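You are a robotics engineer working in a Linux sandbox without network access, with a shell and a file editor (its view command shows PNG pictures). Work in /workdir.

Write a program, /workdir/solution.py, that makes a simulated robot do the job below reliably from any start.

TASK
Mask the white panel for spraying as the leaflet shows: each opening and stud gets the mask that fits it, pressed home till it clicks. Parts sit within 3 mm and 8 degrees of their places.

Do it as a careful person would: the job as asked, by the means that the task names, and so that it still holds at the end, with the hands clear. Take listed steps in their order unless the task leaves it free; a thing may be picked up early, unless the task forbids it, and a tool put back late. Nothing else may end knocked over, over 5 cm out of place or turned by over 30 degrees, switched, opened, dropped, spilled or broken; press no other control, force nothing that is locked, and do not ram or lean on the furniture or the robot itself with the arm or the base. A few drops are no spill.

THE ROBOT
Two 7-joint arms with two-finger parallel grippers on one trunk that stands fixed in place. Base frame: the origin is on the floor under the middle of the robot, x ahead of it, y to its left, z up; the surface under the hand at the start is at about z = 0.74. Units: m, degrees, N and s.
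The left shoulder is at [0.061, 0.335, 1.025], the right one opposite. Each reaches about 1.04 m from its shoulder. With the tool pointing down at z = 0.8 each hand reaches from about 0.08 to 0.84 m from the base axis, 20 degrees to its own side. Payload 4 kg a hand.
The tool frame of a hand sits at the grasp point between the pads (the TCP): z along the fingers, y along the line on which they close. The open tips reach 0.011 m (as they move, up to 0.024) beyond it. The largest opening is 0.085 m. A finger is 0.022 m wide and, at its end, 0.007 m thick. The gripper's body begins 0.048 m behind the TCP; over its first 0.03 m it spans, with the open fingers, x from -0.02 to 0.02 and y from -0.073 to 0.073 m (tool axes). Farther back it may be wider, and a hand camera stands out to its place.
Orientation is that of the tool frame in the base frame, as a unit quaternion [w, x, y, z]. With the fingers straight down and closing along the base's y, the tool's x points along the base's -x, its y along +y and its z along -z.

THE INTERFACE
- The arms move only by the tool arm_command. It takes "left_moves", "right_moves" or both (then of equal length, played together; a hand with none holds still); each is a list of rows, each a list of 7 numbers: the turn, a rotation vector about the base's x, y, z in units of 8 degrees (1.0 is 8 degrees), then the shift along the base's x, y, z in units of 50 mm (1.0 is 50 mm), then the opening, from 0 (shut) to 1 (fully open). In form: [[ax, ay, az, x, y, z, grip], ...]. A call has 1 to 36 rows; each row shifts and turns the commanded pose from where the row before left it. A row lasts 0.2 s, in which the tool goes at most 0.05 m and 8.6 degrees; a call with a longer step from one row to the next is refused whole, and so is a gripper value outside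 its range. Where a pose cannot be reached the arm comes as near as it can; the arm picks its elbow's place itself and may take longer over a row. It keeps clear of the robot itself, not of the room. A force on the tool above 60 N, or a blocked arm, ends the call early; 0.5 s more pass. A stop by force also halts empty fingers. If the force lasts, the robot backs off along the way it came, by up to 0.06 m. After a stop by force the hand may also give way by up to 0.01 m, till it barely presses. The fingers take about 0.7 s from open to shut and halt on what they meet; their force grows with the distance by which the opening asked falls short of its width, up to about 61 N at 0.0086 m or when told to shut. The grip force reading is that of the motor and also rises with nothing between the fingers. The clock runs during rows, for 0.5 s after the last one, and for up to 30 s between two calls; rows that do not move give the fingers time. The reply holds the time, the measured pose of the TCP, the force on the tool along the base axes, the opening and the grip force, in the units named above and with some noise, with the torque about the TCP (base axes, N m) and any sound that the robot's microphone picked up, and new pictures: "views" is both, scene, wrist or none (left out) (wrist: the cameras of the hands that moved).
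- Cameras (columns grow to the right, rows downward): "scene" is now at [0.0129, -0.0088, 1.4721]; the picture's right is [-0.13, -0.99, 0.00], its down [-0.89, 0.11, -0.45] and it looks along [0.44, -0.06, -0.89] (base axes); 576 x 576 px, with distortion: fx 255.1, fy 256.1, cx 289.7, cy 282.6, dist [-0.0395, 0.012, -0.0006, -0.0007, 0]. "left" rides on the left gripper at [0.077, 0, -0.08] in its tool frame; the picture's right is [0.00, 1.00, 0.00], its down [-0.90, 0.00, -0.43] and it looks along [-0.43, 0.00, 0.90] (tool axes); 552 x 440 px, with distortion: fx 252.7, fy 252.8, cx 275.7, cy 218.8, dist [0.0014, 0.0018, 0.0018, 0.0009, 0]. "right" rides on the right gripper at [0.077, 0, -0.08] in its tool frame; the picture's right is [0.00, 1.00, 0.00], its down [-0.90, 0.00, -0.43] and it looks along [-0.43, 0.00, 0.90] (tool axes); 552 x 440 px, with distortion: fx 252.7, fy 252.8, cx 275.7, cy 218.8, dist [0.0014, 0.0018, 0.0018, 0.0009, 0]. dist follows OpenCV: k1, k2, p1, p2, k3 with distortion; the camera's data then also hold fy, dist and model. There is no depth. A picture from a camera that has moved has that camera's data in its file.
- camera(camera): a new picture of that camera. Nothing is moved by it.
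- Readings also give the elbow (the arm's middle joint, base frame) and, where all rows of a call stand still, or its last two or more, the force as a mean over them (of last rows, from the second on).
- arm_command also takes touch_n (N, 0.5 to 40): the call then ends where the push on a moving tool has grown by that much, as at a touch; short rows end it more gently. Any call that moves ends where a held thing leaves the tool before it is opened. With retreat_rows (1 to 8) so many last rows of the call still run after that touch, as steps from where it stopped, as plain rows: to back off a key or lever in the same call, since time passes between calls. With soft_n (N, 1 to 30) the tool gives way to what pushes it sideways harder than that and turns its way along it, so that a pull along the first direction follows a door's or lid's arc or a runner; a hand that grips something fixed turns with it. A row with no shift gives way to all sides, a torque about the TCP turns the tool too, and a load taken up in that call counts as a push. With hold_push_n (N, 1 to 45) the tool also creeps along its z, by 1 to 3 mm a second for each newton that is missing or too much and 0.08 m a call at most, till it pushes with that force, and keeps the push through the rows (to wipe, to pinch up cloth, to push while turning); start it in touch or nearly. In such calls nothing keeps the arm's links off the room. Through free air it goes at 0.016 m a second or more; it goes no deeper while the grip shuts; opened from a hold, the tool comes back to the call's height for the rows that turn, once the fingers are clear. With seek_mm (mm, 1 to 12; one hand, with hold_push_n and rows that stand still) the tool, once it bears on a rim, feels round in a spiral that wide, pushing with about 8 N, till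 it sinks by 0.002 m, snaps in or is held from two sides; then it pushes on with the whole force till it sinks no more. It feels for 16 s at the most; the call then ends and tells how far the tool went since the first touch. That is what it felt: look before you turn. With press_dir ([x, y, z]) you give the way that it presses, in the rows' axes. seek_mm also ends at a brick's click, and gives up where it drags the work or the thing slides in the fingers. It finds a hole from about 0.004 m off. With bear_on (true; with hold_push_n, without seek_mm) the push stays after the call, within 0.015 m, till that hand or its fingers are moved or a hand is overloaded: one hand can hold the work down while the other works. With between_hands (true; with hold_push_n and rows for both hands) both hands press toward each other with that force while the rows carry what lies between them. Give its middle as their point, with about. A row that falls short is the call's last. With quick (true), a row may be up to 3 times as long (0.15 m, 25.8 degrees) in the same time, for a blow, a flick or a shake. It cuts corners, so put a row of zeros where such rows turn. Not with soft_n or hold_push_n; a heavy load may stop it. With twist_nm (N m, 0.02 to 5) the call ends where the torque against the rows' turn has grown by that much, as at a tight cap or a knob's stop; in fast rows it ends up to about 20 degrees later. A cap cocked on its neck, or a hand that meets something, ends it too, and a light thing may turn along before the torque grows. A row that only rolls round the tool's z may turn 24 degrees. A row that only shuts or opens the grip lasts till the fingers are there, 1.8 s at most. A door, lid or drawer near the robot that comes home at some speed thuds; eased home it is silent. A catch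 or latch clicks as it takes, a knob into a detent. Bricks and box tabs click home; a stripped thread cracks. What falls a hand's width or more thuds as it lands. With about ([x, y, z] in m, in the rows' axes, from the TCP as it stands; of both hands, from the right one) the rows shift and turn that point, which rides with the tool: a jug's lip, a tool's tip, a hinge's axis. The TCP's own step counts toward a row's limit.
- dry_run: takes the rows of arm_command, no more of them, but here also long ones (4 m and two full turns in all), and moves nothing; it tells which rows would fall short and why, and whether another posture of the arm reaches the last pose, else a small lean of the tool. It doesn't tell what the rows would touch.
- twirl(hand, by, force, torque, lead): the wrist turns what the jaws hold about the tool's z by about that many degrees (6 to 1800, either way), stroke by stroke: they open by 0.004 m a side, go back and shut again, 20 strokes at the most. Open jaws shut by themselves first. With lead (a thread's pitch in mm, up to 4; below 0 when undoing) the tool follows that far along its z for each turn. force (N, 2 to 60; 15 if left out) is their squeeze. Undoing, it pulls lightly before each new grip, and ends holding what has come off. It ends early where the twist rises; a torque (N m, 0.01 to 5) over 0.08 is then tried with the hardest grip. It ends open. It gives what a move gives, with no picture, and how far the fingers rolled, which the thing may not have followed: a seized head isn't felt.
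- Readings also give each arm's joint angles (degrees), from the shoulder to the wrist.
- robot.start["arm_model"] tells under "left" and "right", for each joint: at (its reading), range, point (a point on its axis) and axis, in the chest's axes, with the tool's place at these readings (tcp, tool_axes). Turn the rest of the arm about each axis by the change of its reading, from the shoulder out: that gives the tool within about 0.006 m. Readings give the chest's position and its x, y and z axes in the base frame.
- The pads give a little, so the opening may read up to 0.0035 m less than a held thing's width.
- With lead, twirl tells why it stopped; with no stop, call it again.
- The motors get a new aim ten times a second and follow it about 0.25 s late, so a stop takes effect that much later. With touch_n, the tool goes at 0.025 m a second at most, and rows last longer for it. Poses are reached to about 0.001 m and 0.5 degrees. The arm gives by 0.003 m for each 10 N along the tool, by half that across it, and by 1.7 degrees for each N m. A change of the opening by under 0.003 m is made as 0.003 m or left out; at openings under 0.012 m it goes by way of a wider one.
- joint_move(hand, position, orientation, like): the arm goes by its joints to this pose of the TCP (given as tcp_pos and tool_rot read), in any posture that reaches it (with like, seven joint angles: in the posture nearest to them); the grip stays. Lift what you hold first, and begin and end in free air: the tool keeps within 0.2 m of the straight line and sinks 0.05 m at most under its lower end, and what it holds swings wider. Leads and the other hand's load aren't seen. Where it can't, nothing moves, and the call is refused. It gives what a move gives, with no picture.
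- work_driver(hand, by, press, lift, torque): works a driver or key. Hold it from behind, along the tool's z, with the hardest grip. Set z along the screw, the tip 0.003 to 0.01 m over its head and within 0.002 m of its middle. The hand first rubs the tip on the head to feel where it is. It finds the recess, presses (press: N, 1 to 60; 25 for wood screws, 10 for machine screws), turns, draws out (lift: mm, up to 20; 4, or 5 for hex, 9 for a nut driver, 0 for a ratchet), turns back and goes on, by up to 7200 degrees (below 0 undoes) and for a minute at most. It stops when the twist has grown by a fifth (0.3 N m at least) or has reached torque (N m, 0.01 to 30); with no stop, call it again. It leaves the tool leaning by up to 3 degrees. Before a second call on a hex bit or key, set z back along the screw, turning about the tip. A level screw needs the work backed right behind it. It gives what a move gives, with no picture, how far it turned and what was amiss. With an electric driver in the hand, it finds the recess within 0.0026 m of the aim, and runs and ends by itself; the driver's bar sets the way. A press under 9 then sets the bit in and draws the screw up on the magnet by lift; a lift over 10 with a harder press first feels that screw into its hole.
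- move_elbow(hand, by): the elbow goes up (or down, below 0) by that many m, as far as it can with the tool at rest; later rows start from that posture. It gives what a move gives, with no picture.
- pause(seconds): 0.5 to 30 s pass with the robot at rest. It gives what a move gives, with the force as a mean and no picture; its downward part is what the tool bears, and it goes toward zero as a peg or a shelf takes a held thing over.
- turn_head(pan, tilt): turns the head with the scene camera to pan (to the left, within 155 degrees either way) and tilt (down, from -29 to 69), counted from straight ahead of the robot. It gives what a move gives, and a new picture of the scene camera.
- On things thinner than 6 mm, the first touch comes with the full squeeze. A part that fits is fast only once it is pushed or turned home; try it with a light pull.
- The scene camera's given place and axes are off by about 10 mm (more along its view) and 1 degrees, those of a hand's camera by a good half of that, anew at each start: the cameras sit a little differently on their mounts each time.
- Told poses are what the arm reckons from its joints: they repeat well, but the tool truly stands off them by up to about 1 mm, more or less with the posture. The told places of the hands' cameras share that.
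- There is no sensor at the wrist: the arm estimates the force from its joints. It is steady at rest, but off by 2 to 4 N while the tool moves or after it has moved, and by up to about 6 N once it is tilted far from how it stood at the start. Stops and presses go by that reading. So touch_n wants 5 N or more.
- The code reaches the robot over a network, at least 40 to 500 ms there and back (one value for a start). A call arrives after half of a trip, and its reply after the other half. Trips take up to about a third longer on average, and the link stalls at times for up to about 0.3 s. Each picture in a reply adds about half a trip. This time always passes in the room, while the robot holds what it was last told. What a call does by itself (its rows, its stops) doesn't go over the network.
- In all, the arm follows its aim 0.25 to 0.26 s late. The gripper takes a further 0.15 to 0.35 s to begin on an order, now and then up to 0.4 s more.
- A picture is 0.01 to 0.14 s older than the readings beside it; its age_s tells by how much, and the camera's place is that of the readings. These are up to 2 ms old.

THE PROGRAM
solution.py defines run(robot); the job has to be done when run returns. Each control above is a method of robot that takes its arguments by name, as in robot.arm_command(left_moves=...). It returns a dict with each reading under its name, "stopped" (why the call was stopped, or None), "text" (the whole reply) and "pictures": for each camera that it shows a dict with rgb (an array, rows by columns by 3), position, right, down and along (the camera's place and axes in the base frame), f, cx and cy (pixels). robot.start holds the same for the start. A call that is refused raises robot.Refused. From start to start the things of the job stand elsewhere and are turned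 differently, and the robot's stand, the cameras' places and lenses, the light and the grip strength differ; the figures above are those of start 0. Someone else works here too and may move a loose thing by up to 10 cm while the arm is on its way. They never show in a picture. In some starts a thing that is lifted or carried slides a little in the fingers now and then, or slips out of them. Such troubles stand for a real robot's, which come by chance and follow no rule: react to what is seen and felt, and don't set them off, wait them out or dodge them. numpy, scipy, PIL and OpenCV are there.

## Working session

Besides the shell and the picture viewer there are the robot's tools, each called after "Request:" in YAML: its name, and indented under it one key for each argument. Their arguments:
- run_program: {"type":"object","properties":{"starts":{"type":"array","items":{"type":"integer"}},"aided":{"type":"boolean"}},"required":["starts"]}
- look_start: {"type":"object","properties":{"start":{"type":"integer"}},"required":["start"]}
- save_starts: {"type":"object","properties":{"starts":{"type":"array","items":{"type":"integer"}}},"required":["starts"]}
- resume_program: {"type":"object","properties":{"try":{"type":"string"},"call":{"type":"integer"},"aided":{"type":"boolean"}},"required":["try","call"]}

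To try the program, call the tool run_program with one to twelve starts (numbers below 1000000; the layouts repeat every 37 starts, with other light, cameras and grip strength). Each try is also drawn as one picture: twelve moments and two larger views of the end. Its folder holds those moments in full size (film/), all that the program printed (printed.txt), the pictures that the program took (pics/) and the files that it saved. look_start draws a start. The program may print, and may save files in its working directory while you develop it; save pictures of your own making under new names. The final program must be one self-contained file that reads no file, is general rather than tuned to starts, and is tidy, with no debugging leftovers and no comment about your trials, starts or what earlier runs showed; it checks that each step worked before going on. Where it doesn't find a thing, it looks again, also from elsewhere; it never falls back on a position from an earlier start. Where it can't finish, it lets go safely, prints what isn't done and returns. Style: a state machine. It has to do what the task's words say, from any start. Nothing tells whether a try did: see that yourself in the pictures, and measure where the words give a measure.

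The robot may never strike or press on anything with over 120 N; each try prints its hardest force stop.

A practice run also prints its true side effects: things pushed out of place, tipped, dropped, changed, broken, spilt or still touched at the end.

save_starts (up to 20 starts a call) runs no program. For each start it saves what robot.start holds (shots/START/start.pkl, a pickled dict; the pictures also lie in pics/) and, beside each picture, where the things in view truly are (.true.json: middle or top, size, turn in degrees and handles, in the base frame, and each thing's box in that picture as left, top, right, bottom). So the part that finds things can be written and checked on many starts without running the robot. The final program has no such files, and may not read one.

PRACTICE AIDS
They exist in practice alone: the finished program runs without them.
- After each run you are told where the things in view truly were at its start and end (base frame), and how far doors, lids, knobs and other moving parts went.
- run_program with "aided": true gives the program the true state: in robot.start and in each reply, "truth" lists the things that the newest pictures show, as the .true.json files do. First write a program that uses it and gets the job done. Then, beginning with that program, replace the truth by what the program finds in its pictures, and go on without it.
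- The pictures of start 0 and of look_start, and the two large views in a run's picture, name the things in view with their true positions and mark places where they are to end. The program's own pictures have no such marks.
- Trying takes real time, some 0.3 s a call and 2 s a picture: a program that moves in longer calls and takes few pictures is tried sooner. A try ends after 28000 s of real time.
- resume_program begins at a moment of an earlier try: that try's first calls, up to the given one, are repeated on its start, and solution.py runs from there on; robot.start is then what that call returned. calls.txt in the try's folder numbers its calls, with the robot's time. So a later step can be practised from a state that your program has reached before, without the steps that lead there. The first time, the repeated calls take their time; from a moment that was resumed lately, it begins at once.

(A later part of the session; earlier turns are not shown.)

```bash
cd /workdir && ls -la . src dev | head -100 && wc -l src/*.py && cat src/a_geometry.py src/b_arms.py
```

```text
.:
total 60
drwxr-xr-x  8 agent agent  4096 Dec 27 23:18 .
drwxr-xr-x 22 root  root   4096 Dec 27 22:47 ..
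drwxr-xr-x  2 agent agent  4096 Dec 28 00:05 dev
drwxr-xr-x  2 agent agent  4096 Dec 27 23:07 pics
drwxr-xr-x 20 agent agent  4096 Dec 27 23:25 runs
drwxr-xr-x 22 agent agent  4096 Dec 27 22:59 shots
-rw-r--r--  1 agent agent 27881 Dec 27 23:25 solution.py
drwxr-xr-x  2 agent agent  4096 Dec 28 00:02 src
drwxr-xr-x  3 agent agent  4096 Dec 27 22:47 start0

dev:
total 112
drwxr-xr-x 2 agent agent 4096 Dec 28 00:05 .
drwxr-xr-x 8 agent agent 4096 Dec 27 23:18 ..
-rw-r--r-- 1 agent agent 1665 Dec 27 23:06 ba0.py
-rw-r--r-- 1 agent agent 3161 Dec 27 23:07 ba1.py
-rw-r--r-- 1 agent agent 2038 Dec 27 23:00 base.py
-rw-r--r-- 1 agent agent 1033 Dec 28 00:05 c1.py
-rw-r--r-- 1 agent agent 1673 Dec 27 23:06 cam.py
-rw-r--r-- 1 agent agent 1850 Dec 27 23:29 col.py
-rw-r--r-- 1 agent agent 1814 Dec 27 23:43 f1.py
-rw-r--r-- 1 agent agent 2436 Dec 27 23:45 f2.py
-rw-r--r-- 1 agent agent 1288 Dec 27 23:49 g1.py
-rw-r--r-- 1 agent agent  468 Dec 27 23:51 g2.py
-rw-r--r-- 1 agent agent 1123 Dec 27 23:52 g3.py
-rw-r--r-- 1 agent agent 4045 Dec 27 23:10 ik.py
-rw-r--r-- 1 agent agent  466 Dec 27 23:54 k1.py
-rw-r--r-- 1 agent agent 1447 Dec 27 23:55 k2.py
-rw-r--r-- 1 agent agent  858 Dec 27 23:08 kin.py
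-rw-r--r-- 1 agent agent 4580 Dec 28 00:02 lib.py
-rw-r--r-- 1 agent agent  905 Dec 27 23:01 mont.py
-rw-r--r-- 1 agent agent 1403 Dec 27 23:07 o1.py
-rw-r--r-- 1 agent agent 1209 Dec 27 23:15 o2.py
-rw-r--r-- 1 agent agent  982 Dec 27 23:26 o3.py
-rw-r--r-- 1 agent agent 1508 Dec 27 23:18 panel0.py
-rw-r--r-- 1 agent agent 2599 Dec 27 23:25 tmp_survey.py
-rw-r--r-- 1 agent agent  772 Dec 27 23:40 w1.py
-rw-r--r-- 1 agent agent 1118 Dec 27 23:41 w2.py
-rw-r--r-- 1 agent agent  536 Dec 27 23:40 x4.npy

src:
total 80
drwxr-xr-x 2 agent agent  4096 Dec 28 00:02 .
drwxr-xr-x 8 agent agent  4096 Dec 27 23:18 ..
-rw-r--r-- 1 agent agent  3363 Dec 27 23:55 a_geometry.py
-rw-r--r-- 1 agent agent  6663 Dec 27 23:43 b_arms.py
-rw-r--r-- 1 agent agent  4629 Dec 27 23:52 c_camera.py
-rw-r--r-- 1 agent agent  9360 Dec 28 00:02 d_panel.py
-rw-r--r-- 1 agent agent  3603 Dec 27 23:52 e_masks.py
-rw-r--r-- 1 agent agent 12334 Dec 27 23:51 f_fit.py
-rw-r--r-- 1 agent agent 11226 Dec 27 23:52 g_bench.py
-rw-r--r-- 1 agent agent  6187 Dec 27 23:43 h_rig.py
  125 src/a_geometry.py
  148 src/b_arms.py
   96 src/c_camera.py
  185 src/d_panel.py
   79 src/e_masks.py
  220 src/f_fit.py
  201 src/g_bench.py
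  133 src/h_rig.py
 1187 total
import itertools

import cv2
import numpy as np
from scipy.ndimage import binary_fill_holes, gaussian_filter1d, map_coordinates
from scipy.spatial import ConvexHull
from scipy.spatial.transform import Rotation

MM = 1e-3
X, Y, Z = np.eye(3)
TABLE_Z = 0.74


# ---------------------------------------------------------------- rigid motions

def norm(v):
    return float(np.linalg.norm(v))


def unit(v):
    return np.asarray(v, float) / norm(v)


def spin(rotvec):
    return cv2.Rodrigues(np.asarray(rotvec, float))[0]


def turn(axis, degrees):
    return spin(unit(axis) * np.radians(degrees))


def rotvec(R):
    return Rotation.from_matrix(R).as_rotvec()


def angle(a, b):
    return float(np.degrees(np.arccos(np.clip(unit(a) @ unit(b), -1, 1))))


def swing(a, b):
    """The shortest rotation that takes direction a to direction b."""
    axis = np.cross(a, b)
    if norm(axis) < 1e-9:
        axis = np.cross(a, X if abs(unit(a)[0]) < 0.9 else Y)
    return turn(axis, angle(a, b))


def axes(z, x):
    """The orientation with this z axis and an x axis as near to x as can be."""
    z = unit(z)
    x = unit(x - z * (x @ z))
    return np.column_stack([x, np.cross(z, x), z])


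def pose(R=np.eye(3), p=(0, 0, 0)):
    T = np.eye(4)
    T[:3, :3], T[:3, 3] = R, p
    return T


def inverse(T):
    return pose(T[:3, :3].T, -T[:3, :3].T @ T[:3, 3])


def carry(T, points):
    return np.asarray(points, float) @ T[:3, :3].T + T[:3, 3]


def shifted(T, offset):
    return pose(T[:3, :3], T[:3, 3] + offset)


def nudge(step):
    """A small motion from three shifts and a rotation vector."""
    return pose(spin(step[3:6]), step[:3])


def small_step(T):
    return np.concatenate([T[:3, 3], rotvec(T[:3, :3])])


def flat_pose(x, y, z, yaw):
    return pose(spin(Z * yaw), (x, y, z))


def gap(A, B):
    """Distance (m) and angle (degrees) between two poses."""
    return norm(A[:3, 3] - B[:3, 3]), float(np.degrees(norm(rotvec(A[:3, :3] @ B[:3, :3].T))))


def grown(mask, pixels):
    """A mask widened by so many pixels, or narrowed if they are negative."""
    disc = cv2.getStructuringElement(cv2.MORPH_ELLIPSE, (2 * abs(pixels) + 1,) * 2)
    return (cv2.dilate if pixels > 0 else cv2.erode)(mask.astype(np.uint8), disc) > 0


def first_hit(origin, rays, boxes):
    """How far each ray from the origin runs before it meets one of the boxes."""
    t = (boxes[:, :, None] - origin) / np.where(abs(rays) < 1e-9, 1e-9, rays)
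    enter, leave = t.min(1).max(-1), t.max(1).min(-1)
    return np.where((enter <= leave) & (enter > 0), enter, np.inf).min(0, initial=np.inf)


def gauss_newton(residual, x, rounds, step=2e-5):
    """Minimises the squares of residual(x); a step that doesn't help is halved."""
    r = residual(x)
    for _ in range(rounds):
        J = np.column_stack([(residual(x + step * e) - r) / step for e in np.eye(len(x))])
        dx = -np.linalg.solve(J.T @ J + 1e-3 * np.eye(len(x)), J.T @ r)
        for _ in range(4):
            trial = residual(x + dx)
            if trial @ trial < r @ r:
                break
            dx = dx / 2
        else:
            break
        x, r = x + dx, trial
        if norm(dx) < 5e-5:
            break
    return x


def soften(r, scale):
    """Residuals whose squares grow only slowly beyond scale."""
    return np.sign(r) * scale * np.sqrt(np.log1p((r / scale) ** 2))


# ---------------------------------------------------------------- grippers and arms

FULL_OPENING = 0.085
CAMERA_SEAT = np.array([0.077, 0, -0.08])
FINGERS_DOWN = np.diag([-1.0, 1.0, -1.0])
UPPER_ARM, FOREARM, WRIST_TO_TCP = 0.4207, 0.3144, 0.3095
LONGEST_REACH = 0.722
JOINT_LIMITS = np.array([175, 126, 175, 145, 175, 117, 175.0])
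PAD_HALF_WIDTH, PAD_LENGTH = 11 * MM, 37.5 * MM


def tip_depth(opening):
    """How far the finger tips reach beyond the TCP; they swing on a parallel linkage."""
    swung = 0.037 - (FULL_OPENING - opening) / 2
    return np.sqrt(0.0575 ** 2 - swung ** 2) - 0.033


def hand_boxes(opening):
    """The hand as boxes (low corner, high corner) in the tool frame, from the pads backwards."""
    y, tip = opening / 2 / MM, tip_depth(opening) / MM
    finger = [(-11, y, tip - 37.5, 11, y + 7, tip),
              (-8, y + 7, tip - 36, 8, y + 13.5, tip - 6),
              (-16, y, tip - 46, 16, y + 16, tip - 32),
              (-18, y, tip - 62, 18, max(y + 34, 48), tip - 42)]
    boxes = []
    for x0, y0, z0, x1, y1, z1 in finger:
        boxes += [(x0, y0, z0, x1, y1, z1), (x0, -y1, z0, x1, -y0, z1)]
    span = min(73, 65 + y / 4)
    boxes += [(-20, -span, -80, 20, span, -45), (-22, -44, -102, 22, 44, -80),
              (62, -21, -118, 101, 21, -82), (-56, -20, -128, -28, 20, -83),
              (-38, -38, -240, 38, 38, -100), (-48, -48, -350, 48, 48, -240)]
    return np.array(boxes).reshape(-1, 2, 3) * MM


def box_skin(box, spacing):
    """Points on the faces of a box."""
    ticks = [np.linspace(lo, hi, int(np.ceil((hi - lo) / spacing)) + 1) for lo, hi in box.T]
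    grid = np.stack(np.meshgrid(*ticks, indexing='ij'), -1).reshape(-1, 3)
    return grid[((grid == box[0]) | (grid == box[1])).any(1)]


def hand_skin(opening, fine=False):
    spacings = ([3.7, 3.7, 5.4, 5.4] if fine else [11] * 4) + [12] * 2 + [18] * 6 + [30] * 2
    return np.vstack([box_skin(box, s * MM) for box, s in zip(hand_boxes(opening), spacings)])


def box_distance(points, boxes):
    """The least distance from any of the points to any of the boxes."""
    outside = np.maximum(np.maximum(boxes[:, 0] - points[:, None], points[:, None] - boxes[:, 1]), 0)
    return float(np.sqrt((outside ** 2).sum(-1).min()))


def lean_and_yaw(R):
    """Splits a tool orientation into its lean (a rotation vector) and its turn about the vertical."""
    lean = swing(-Z, R[:, 2])
    camera_side = -(lean.T @ R)[:, 0]
    return rotvec(lean), float(np.arctan2(camera_side[1], camera_side[0]))


def blend(A, B, winding=0):
    """Tool poses from A (left out) to B in steps that one row can take."""
    (lean0, yaw0), (lean1, yaw1) = lean_and_yaw(A[:3, :3]), lean_and_yaw(B[:3, :3])
    yaw = (yaw1 - yaw0 + np.pi) % (2 * np.pi) - np.pi + 2 * np.pi * winding
    count = max(1, int(np.ceil(max(gap(A, B)[0] / 0.045, np.hypot(yaw, norm(lean1 - lean0)) / np.radians(8)))))
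    return [pose(spin(lean0 + u * (lean1 - lean0)) @ spin(Z * (yaw0 + u * yaw)) @ FINGERS_DOWN,
                 A[:3, 3] + u * (B[:3, 3] - A[:3, 3])) for u in np.arange(1, count + 1) / count]


def line(A, B, stride):
    """Tool poses from A (left out) straight to B, at most stride m and 8 degrees apart."""
    distance, degrees = gap(A, B)
    count = max(1, int(np.ceil(max(distance / stride, degrees / 8))))
    w = rotvec(B[:3, :3] @ A[:3, :3].T)
    return [pose(spin(u * w) @ A[:3, :3], A[:3, 3] + u * (B[:3, 3] - A[:3, 3]))
            for u in np.arange(1, count + 1) / count]


class Hand:
    """One arm: its readings, what it was told, what it holds, and its kinematics."""

    def __init__(self, name, reply):
        self.name = name
        self.side = 1 if name == 'left' else -1
        self.shoulder = np.array([0.06, 0.33 * self.side, 1.0247])
        self.mount_error, self.white = np.eye(4), np.full(3, 210.0)
        self.load = None
        self.read(reply)
        self.aim, self.grip = self.pose, min(self.opening, FULL_OPENING)

    def read(self, reply):
        w, x, y, z = reply[self.name + '_tool_rot']
        self.pose = pose(Rotation.from_quat([x, y, z, w]).as_matrix(), reply[self.name + '_tcp_pos'])
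        self.opening = reply[self.name + '_opening']
        self.squeeze = reply[self.name + '_grasp_force']
        self.force = np.array(reply[self.name + '_contact_force'])
        self.joints = np.array(reply[self.name + '_joint angles'])

    def stretch(self, T):
        """From the shoulder to the wrist, with the tool at T."""
        return T[:3, 3] - WRIST_TO_TCP * T[:3, 2] - self.shoulder

    def pulled_in(self, T):
        stretch = self.stretch(T)
        if norm(stretch) <= LONGEST_REACH:
            return T
        level = stretch * (1, 1, 0)
        return shifted(T, level * (np.sqrt(LONGEST_REACH ** 2 - stretch[2] ** 2) / norm(level) - 1))

    def posture(self, T, swivel=20):
        """Joint angles with the tool at T and the elbow swung out by swivel degrees."""
        stretch = self.stretch(T)
        length = np.clip(norm(stretch), 0.15, UPPER_ARM + FOREARM - 1e-4)
        along = unit(stretch)
        up = unit(Z - along[2] * along)
        out = self.side * np.array([-along[1], along[0], 0]) / np.hypot(*along[:2])
        foot = (UPPER_ARM ** 2 - FOREARM ** 2 + length ** 2) / (2 * length)
        s = np.radians(swivel)
        elbow = foot * along + np.sqrt(UPPER_ARM ** 2 - foot ** 2) * (np.cos(s) * up + np.sin(s) * out)
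        frame, angles = np.eye(3), []
        for link in (elbow, length * along - elbow, T[:3, 2]):
            x, y, z = frame.T @ link
            roll, bend = np.arctan2(y, x), np.arctan2(np.hypot(x, y), z)
            frame = frame @ spin(Z * roll) @ spin(Y * bend)
            angles += [roll * self.side, bend]
        x, y, _ = frame.T @ -T[:3, 0]
        angles[0] *= -1
        return np.degrees(angles + [np.arctan2(y, x) * self.side])

    def strain(self, T):
        """0 for an easy pose, more near the arm's limits, infinite beyond them."""
        length = norm(self.stretch(T))
        if length > LONGEST_REACH:
            return np.inf
        joints = self.posture(T)
        room = JOINT_LIMITS - abs(joints)
        if room.min() < 4 or room[6] < 12 or joints[5] < 12:
            return np.inf
        return ((np.maximum(0, 1 - room / 30) ** 2).sum() + max(0, 1 - joints[5] / 30)
                + max(0, 1 - (LONGEST_REACH - length) / 0.03))

    def skin(self):
        """Points on the hand and on what it holds, in the tool frame."""
        points = hand_skin(max(self.grip, self.opening))
        if self.load is None:
            return points
        return np.vstack([points, carry(self.load.pose, self.load.kind.outline)])
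```

View /tmp/m.png

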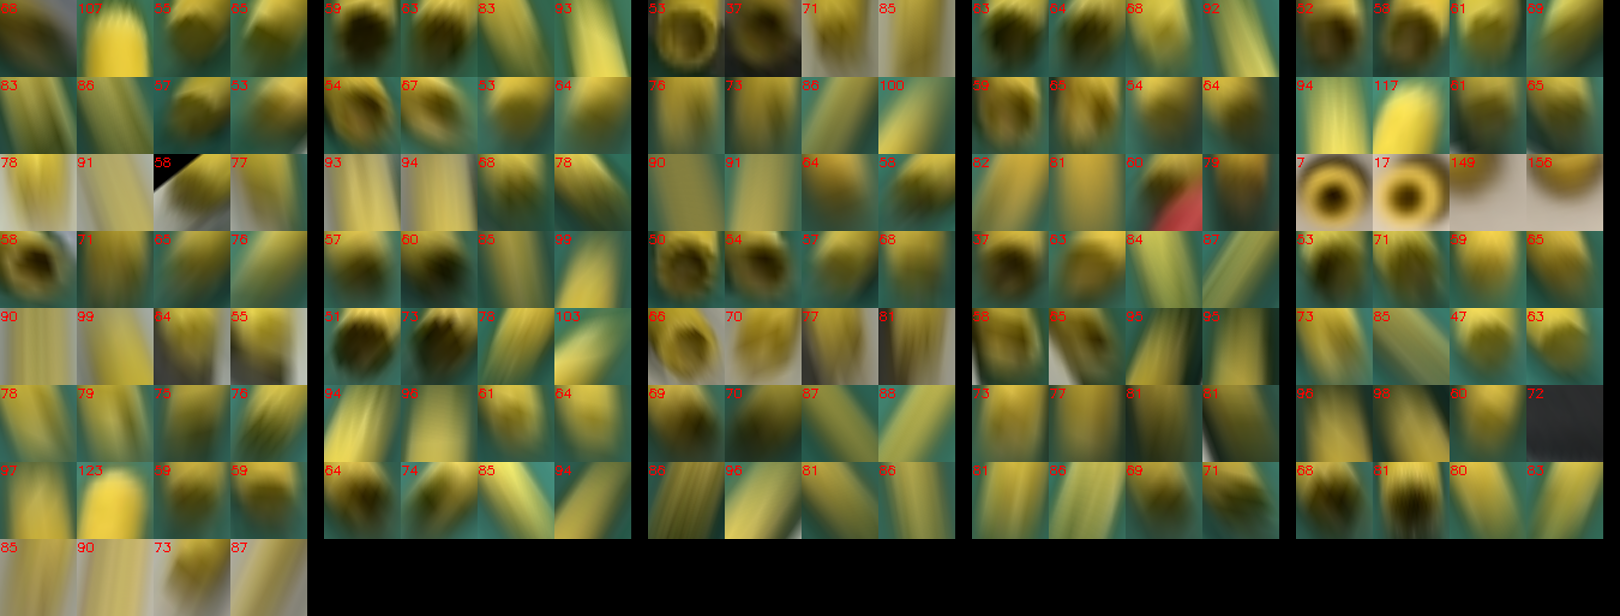

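```bash
cd /workdir && cat src/c_camera.py src/d_panel.py src/e_masks.py
```

```text
# ---------------------------------------------------------------- cameras

# Colours relative to the panel's white, with the least and the most light that each may get.
PALETTE = {'black': ((0.21, 0.21, 0.22), 0.0, 2.1), 'purple': ((0.58, 0.38, 0.73), 0.2, 1.5),
           'green': ((0.33, 0.7, 0.28), 0.15, 1.6), 'blue': ((0.22, 0.39, 0.68), 0.2, 1.6),
           'yellow': ((0.97, 0.82, 0.23), 0.15, 1.4), 'red': ((0.82, 0.28, 0.25), 0.15, 1.5),
           'table': ((0.28, 0.54, 0.45), 0.2, 1.6), 'rack': ((0.94, 0.9, 0.81), 0.45, 1.3),
           'white': ((0.98, 1, 1.02), 0.45, 1.4)}


class View:
    """One picture with its camera: x to the right, y down, z along the view."""

    def __init__(self, picture, hand, hands):
        self.hand = hand
        self.rgb = np.asarray(picture['rgb'])
        u, _, vt = np.linalg.svd(np.array([picture['right'], picture['down'], picture['along']]).T)
        self.told = pose(u @ vt, picture['position'])
        self.focal = np.array([picture['f'], picture.get('fy', picture['f'])])
        self.centre = np.array([picture['cx'], picture['cy']])
        self.dist = np.array(picture.get('dist', [0] * 5), float)
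        self.size = np.array(self.rgb.shape[1::-1])
        self.tool = hand.pose
        self.grippers = [(each.pose, hand_boxes(each.opening)) for each in hands]
        self.local, self.doubt = np.eye(4), 1.2 * MM
        self.classes = None

    @property
    def camera(self):
        return self.told @ self.hand.mount_error @ self.local

    @property
    def eye(self):
        return self.camera[:3, 3]

    def project(self, points, camera=None):
        camera = self.camera if camera is None else camera
        q = (np.asarray(points, float) - camera[:3, 3]) @ camera[:3, :3]
        depth = np.maximum(q[..., 2], 1e-3)
        x, y = np.clip(q[..., 0] / depth, -2, 2), np.clip(q[..., 1] / depth, -2, 2)
        k1, k2, p1, p2, k3 = self.dist
        r2 = x * x + y * y
        k = 1 + r2 * (k1 + r2 * (k2 + r2 * k3))
        bent = [x * k + 2 * p1 * x * y + p2 * (r2 + 2 * x * x), y * k + p1 * (r2 + 2 * y * y) + 2 * p2 * x * y]
        return np.stack(bent, -1) * self.focal + self.centre

    def flatten(self, pixels):
        """Pixels as points on the plane at unit depth."""
        K = np.array([[self.focal[0], 0, self.centre[0]], [0, self.focal[1], self.centre[1]], [0, 0, 1]])
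        return cv2.undistortPoints(np.asarray(pixels, float).reshape(-1, 1, 2), K, self.dist)[:, 0]

    def rays(self, pixels):
        flat = self.flatten(pixels)
        rays = np.column_stack([flat, np.ones(len(flat))]) @ self.camera[:3, :3].T
        return rays / np.linalg.norm(rays, axis=1)[:, None]

    def on_level(self, pixels, z):
        rays = self.rays(pixels)
        return self.eye + rays * ((z - self.eye[2]) / np.minimum(rays[:, 2], -1e-3))[:, None]

    def inside(self, pixels, border=0):
        return np.all((pixels >= border) & (pixels <= self.size - 1 - border), axis=-1)

    def sample(self, image, points):
        """The image's values where a grid of points in the room shows."""
        uv = self.project(points).astype(np.float32)
        return cv2.remap(image, uv[..., 0], uv[..., 1], cv2.INTER_LINEAR)

    def shows(self, colour):
        """The pixels that have this colour of the palette."""
        if self.classes is None:
            rgb = cv2.GaussianBlur((self.rgb / self.hand.white).astype(np.float32), (0, 0), 0.7)
            power, misses = (rgb ** 2).sum(2), []
            for shade, least, most in PALETTE.values():
                along = rgb @ np.float32(unit(shade))
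                light = np.clip(along, least * norm(shade), most * norm(shade))
                misses.append(power - 2 * light * along + light ** 2)
            self.classes = np.argmin(misses, 0).astype(np.uint8)
        return self.classes == list(PALETTE).index(colour)

    def to_solids(self, rays, solids, around, radius):
        """How far rays run to those boxes of the solids that come near the line of sight to a place."""
        distance = np.full(len(rays), np.inf)
        for frame, boxes in solids:
            eye, place = carry(inverse(frame), [self.eye, around])
            middles, sizes = boxes.mean(1) - eye, np.linalg.norm(boxes[:, 1] - boxes[:, 0], axis=1)
            near = np.linalg.norm(np.cross(middles, unit(place - eye)), axis=1) < sizes / 2 + radius
            distance = np.minimum(distance, first_hit(eye, rays @ frame[:3, :3], boxes[near]))
        return distance


def level_grid(xs, ys, z):
    gx, gy = np.meshgrid(xs, ys, indexing='ij')
    return np.stack([gx, gy, np.full_like(gx, z)], -1)


# ---------------------------------------------------------------- landmarks: the panel, the racks, the pads

PANEL_TOP = TABLE_Z + 42 * MM
PANEL_HALF = (65, 110)
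ROUND_HOLES = ((48, 94, 3.7), (48, -94, 3.7), (-48, 94, 3.7), (-48, -94, 3.7),
               (36, -44, 12), (-30, 12, 7), (-36, 52, 7))
SQUARE_HOLES = ((36, 30, 14, 28), (0, 82, 4.4, 12.1), (0, -82, 4.4, 12.1))
RACKS, RACK_LEVEL = ((-25, 225, 100, 55), (-25, -225, 100, 55)), -28
ARM_SLACK = np.array([0.7, 0.7, 0.7, 3, 3, 3]) * MM
MOUNT_SLACK = np.array([8, 8, 8, 20, 20, 20]) * MM


def edge(start, end, dark, spacing):
    """Marks along an edge given in mm. Each is a point, the edge's direction, and the way to its dark side."""
    points = np.linspace(start, end, int(3 + norm(np.subtract(end, start)) / spacing))
    return [(point * MM, unit(np.subtract(end, start)), dark) for point in points]


def rectangle(x, y, hx, hy, z, outward, corner, spacing):
    marks = []
    for n, reach, length in ((X, hx, hy), (-X, hx, hy), (Y, hy, hx), (-Y, hy, hx)):
        middle, span = (x, y, z) + n * (reach + 0.15 * outward), np.cross(Z, n) * (length - corner)
        marks += edge(middle - span, middle + span, outward * n, spacing)
    return marks


def panel_marks():
    marks = rectangle(0, 0, *PANEL_HALF, 0, 1, 12, 8)
    for hole in SQUARE_HOLES:
        marks += rectangle(*hole, 0, -1, 2, 8)
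    for x, y, r in ROUND_HOLES:
        for a in np.linspace(0, 2 * np.pi, int(10 + 2 * r), endpoint=False):
            n = spin(Z * a) @ X
            marks.append((((x, y, 0) + (r - 0.15) * n) * MM, np.cross(Z, n), -n))
    return marks


def pad_marks(side):
    """The edges of a fully open finger's pad, in the tool frame."""
    inner, backing, outer = 42.5 * side, 43.85 * side, 49 * side
    return (edge((-10.8, inner, -22), (-10.8, inner, 6), X, 3) + edge((-7, inner, 11), (7, inner, 11), -Z, 2)
            + edge((11, backing, -23), (11, backing, 7), -side * Y, 3)
            + edge((11, outer, -23), (11, outer, -2), side * Y, 3))


PANEL_MARKS = np.array(panel_marks())
BENCH_MARKS = np.array(panel_marks() + [mark for rack in RACKS for mark in rectangle(*rack, RACK_LEVEL, 1, 12, 8)])
PAD_MARKS = np.array(pad_marks(1) + pad_marks(-1))


def panel_template(yaw):
    grid = level_grid(np.arange(-90.0, 91), np.arange(-130.0, 131), 0) @ spin(Z * yaw)
    x, y = grid[..., 0], grid[..., 1]
    shade = np.where((abs(x) < PANEL_HALF[0]) & (abs(y) < PANEL_HALF[1]), 1, 0.4)
    for a, b, r in ROUND_HOLES:
        shade[np.hypot(x - a, y - b) < r] = 0
    for a, b, hx, hy in SQUARE_HOLES:
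        shade[(abs(x - a) < hx) & (abs(y - b) < hy)] = 0
    return cv2.GaussianBlur(shade.astype(np.float32), (0, 0), 1.5)[::2, ::2]


def spot_panel(view, yaws=range(-20, 21, 2)):
    """How well the panel's drawing matches somewhere in the view, and the rough pose there."""
    xs, ys = np.arange(0.28, 1.0, 2 * MM), np.arange(-0.5, 0.5, 2 * MM)
    top = view.sample(view.rgb[..., 2].astype(np.float32), level_grid(xs, ys, PANEL_TOP))
    best = (0, None)
    for yaw in np.radians(yaws):
        template = panel_template(yaw)
        _, score, _, (col, row) = cv2.minMaxLoc(cv2.matchTemplate(top, template, cv2.TM_CCOEFF_NORMED))
        if score > best[0]:
            x, y = xs[row + template.shape[0] // 2], ys[col + template.shape[1] // 2]
            best = (score, flat_pose(x, y, PANEL_TOP, yaw))
    return best


class Trace:
    """Marks that were found in a picture, within reach pixels of where they were expected."""

    def __init__(self, view, image, frame, marks, reach, solids=(), dimmest=0.62):
        self.view = view
        points = carry(frame, marks[:, 0])
        uv = view.project(points)
        along, dark = (view.project(points + 1e-4 * marks[:, i] @ frame[:3, :3].T) - uv for i in (1, 2))
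        across = along[:, ::-1] * (1, -1) / (np.linalg.norm(along, axis=1)[:, None] + 1e-12)
        across *= np.sign((dark * across).sum(1))[:, None]
        steps = np.arange(-reach - 2, reach + 2.01, 0.25)
        scan = uv[:, None] + across[:, None] * steps[None, :, None]
        distances = np.linalg.norm(points - view.eye, axis=1)
        good = view.inside(scan, 1).all(1) & ((points - view.eye) @ view.camera[:3, 2] > 0.5 * distances)
        good &= view.to_solids((points - view.eye) / distances[:, None], solids, points[0], 1) > distances
        shade = map_coordinates(image.astype(float), [scan[..., 1], scan[..., 0]], order=1)
        bright = np.percentile(shade[good, 0], 75) if good.any() else 255
        fall = -4 * gaussian_filter1d(shade, 2, axis=1, order=1)
        middle = fall[:, 1:-1]
        peaks = (middle > fall[:, :-2]) & (middle >= fall[:, 2:]) & (abs(steps[1:-1]) <= reach)
        peaks &= middle > np.maximum(0.04 * bright, 0.3 * middle.max(1, keepdims=True))
        good &= peaks.any(1) & (shade[:, 0] > dimmest * bright)
        k, i = peaks.argmax(1) + 1, np.arange(len(uv))
        a, b, c = fall[i, k - 1], fall[i, k], fall[i, k + 1]
        offset = steps[k] + 0.125 * (a - c) / np.minimum(a - 2 * b + c, -1e-9)
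        self.points, self.pixels, self.across = marks[good, 0], (uv + across * offset[:, None])[good], across[good]

    def errors(self, camera, frame):
        return ((self.view.project(carry(frame, self.points), camera) - self.pixels) * self.across).sum(1)


def register(view, panel, marks, slack, reaches, solids=()):
    """Corrects one view's camera by the landmarks. Returns how many agree, and the covariance of its pose."""
    base, image = view.told @ view.hand.mount_error, view.rgb.min(2)
    for reach in reaches:
        trace = Trace(view, image, panel, marks, reach, list(solids) + view.grippers)

        def residual(x):
            return np.concatenate([soften(trace.errors(base @ nudge(x), panel), 0.15 * reach) / 0.5, x / slack])

        view.local = nudge(gauss_newton(residual, small_step(view.local), 6))
    errors = trace.errors(view.camera, panel)
    agree = abs(errors) < 0.8
    J = np.column_stack([trace.errors(view.camera @ nudge(1e-5 * e), panel) - errors for e in np.eye(6)])[agree] / 1e-5
    return int(agree.sum()), np.linalg.inv(J.T @ J + np.diag(slack ** -2.0))


def centre_on_panel(view, panel):
    """Moves a view's camera so that the panel shows where it is expected; False if it doesn't show."""
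    score, seen = spot_panel(view, np.degrees(rotvec(panel[:3, :3])[2]) + np.arange(-4, 5, 2))
    if score < 0.55 or gap(seen, panel)[0] > 0.04:
        return False
    view.local = inverse(view.camera) @ panel @ inverse(seen) @ view.camera @ view.local
    return True


def trace_pads(views, reach):
    """The pads' edges in the mean of one hand's pictures, in which only the open fingers stand still."""
    image = np.mean([np.sqrt(view.rgb[..., 1].astype(float)) for view in views], axis=0)
    return Trace(views[0], image, views[0].tool, PAD_MARKS, reach, dimmest=0)


def adjust(hands, panel, cameras, pads):
    """Sets the cameras' mounts so that they best explain the registered cameras and the pads; returns the panel."""
    def unpack(x):
        return {hand: nudge(x[6 * i:6 * i + 6]) for i, hand in enumerate(hands)}, panel @ flat_pose(*x[-4:])

    def residual(x):
        mounts, moved = unpack(x)
        out = [x[:-4] / np.tile(MOUNT_SLACK, len(hands)), [(moved[2, 3] - PANEL_TOP) / MM]]
        for view, camera, weight in cameras:
            miss = inverse(moved @ inverse(panel) @ camera) @ view.told @ mounts[view.hand]
            out.append(soften(weight @ small_step(miss), 3))
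        for trace in pads:
            out.append(soften(trace.errors(trace.view.told @ mounts[trace.view.hand], trace.view.tool), 1))
        return np.concatenate(out)

    start = np.concatenate([small_step(hand.mount_error) for hand in hands] + [np.zeros(4)])
    mounts, moved = unpack(gauss_newton(residual, start, 12))
    for hand in hands:
        hand.mount_error = mounts[hand]
    return moved


def calibrate(views, panel, hands):
    """Finds how the cameras sit on their hands. Returns the panel's exact pose and the views that show it."""
    for pad_reach in (0, 7, 3):
        cameras = []
        for view in views:
            if pad_reach or centre_on_panel(view, panel):
                marks, reaches = (BENCH_MARKS, (4, 2, 1.5)) if pad_reach else (PANEL_MARKS, (5, 3, 2, 1.5))
                count, covariance = register(view, panel, marks, 2 * MOUNT_SLACK, reaches)
                if count >= 90:
                    weight = np.linalg.cholesky(np.linalg.inv(covariance + np.diag(ARM_SLACK ** 2))).T
                    cameras.append((view, view.camera, weight))
            view.local = np.eye(4)
        pads = [trace_pads([view for view in views if view.hand is hand], pad_reach) for hand in hands if pad_reach]
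        panel = adjust(hands, panel, cameras, pads)
    return panel, [view for view, _, _ in cameras]


def balance(views, panel):
    """Takes each camera's white from the panel's top."""
    spots = carry(panel, level_grid(np.arange(-55, 56, 10) * MM, np.arange(-100, 101, 10) * MM, 0))
    for hand in {view.hand for view in views}:
        shades = np.vstack([view.sample(view.rgb, spots)[view.inside(view.project(spots), 2)]
                            for view in views if view.hand is hand])
        hand.white = np.median(shades[shades.min(1) >= np.percentile(shades.min(1), 25)], axis=0)


# ---------------------------------------------------------------- the masks

class Kind:
    """A sort of mask, made of convex pieces that are given as sections (z, radius) or (z, half x, half y) in mm.

    Its z axis runs from the nose to the handle, with z = 0 where it comes to rest on the panel.
    """

    def __init__(self, name, colour, pieces, places):
        self.name, self.colour = name, colour
        self.round = len(pieces[0][0]) == 2
        self.sections = [np.array([(s[0], s[1], s[-1]) for s in piece]) * MM for piece in pieces]
        self.foot, self.top = self.sections[0][0, 0], self.sections[-1][-1, 0]
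        self.middle = Z * (self.foot + self.top) / 2
        self.places = [pose(turn(Z, 90), (x * MM, y * MM, 0)) for x, y in places]
        a = np.linspace(0, 2 * np.pi, 24, endpoint=False)
        circle = np.column_stack([np.cos(a), np.sin(a)])
        square = circle / abs(circle).max(1, keepdims=True)
        self.pieces = [self.rings(piece, circle if self.round else square[3::6]) for piece in self.sections]
        levels = np.vstack([np.linspace(a, b, 2 + int((b[0] - a[0]) / (3 * MM)))
                            for piece in self.sections for a, b in zip(piece, piece[1:])])
        self.outline = self.rings(levels, circle[::2] if self.round else square)
        self.radius = float(np.linalg.norm(self.outline - self.middle, axis=1).max())
        self.facets = ConvexHull(self.outline - self.middle).equations

    @staticmethod
    def rings(sections, shape):
        return np.vstack([np.column_stack([shape * (hx, hy), np.full(len(shape), z)]) for z, hx, hy in sections])

    def laid_flat(self, R):
        """The orientation in which the mask comes to lie when it is let go at R on level ground."""
        for _ in range(2):
            under = self.facets[np.argmax(self.facets[:, :3] @ -R[2] / -self.facets[:, 3]), :3]
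            R = swing(R @ under, -Z) @ R
        return R

    def half_size(self, low, high):
        """The greatest half sizes along x and y between two levels."""
        z = self.outline[:, 2]
        return abs(self.outline[(z >= low) & (z <= high), :2]).max(0)


def plug(nose, flange, handle):
    return (((-9, nose - 1.7), (-4.6, nose - 0.3), (0, nose)), ((0, flange), (3, flange)),
            ((3, handle), (21, handle)), ((21, handle + 0.5), (24, handle + 0.5)))


def cover(x, y, handle):
    return (((-7.3, x - 1.9, y - 1.5), (-3.7, x - 0.2, y - 0.2), (0, x, y)),
            ((0, x + 3.5, y + 3.5), (2.5, x + 3.5, y + 3.5)), ((2.5, handle, 5.6), (22.7, handle, 5.6)))


STUDS = ((-8.3, -37.3), (-46, -23.5), (-46, -56.3))
KINDS = (Kind('window mask', 'black', cover(28, 14, 15.3), [(36, 30)]),
         Kind('slot mask', 'purple', cover(12, 4.4, 11), [(0, 82), (0, -82)]),
         Kind('large plug', 'green', plug(12, 15.5, 8.2), [(36, -44)]),
         Kind('medium plug', 'blue', plug(7.1, 10.6, 6.2), [(-30, 12), (-36, 52)]),
         Kind('cap', 'yellow', (((0, 6.5), (21, 6.5), (23.8, 5)),), STUDS),
         Kind('small plug', 'red', plug(3.7, 7.2, 6.1), [(48, 94), (48, -94), (-48, 94), (-48, -94)]))
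WINDOW, CAP = KINDS[0], KINDS[4]
STUD = Kind('stud', 'yellow', (((0, 3), (12, 3), (14, 2.3)),), STUDS)


class Mask:
    """One mask with its pose: in the base frame, or in the tool frame while a hand holds it."""

    def __init__(self, kind, T, score=1.0):
        self.kind, self.pose, self.score = kind, T, score
        self.flat = False

    @property
    def middle(self):
        return carry(self.pose, self.kind.middle)

    @property
    def axis(self):
        return self.pose[:3, 2]
```

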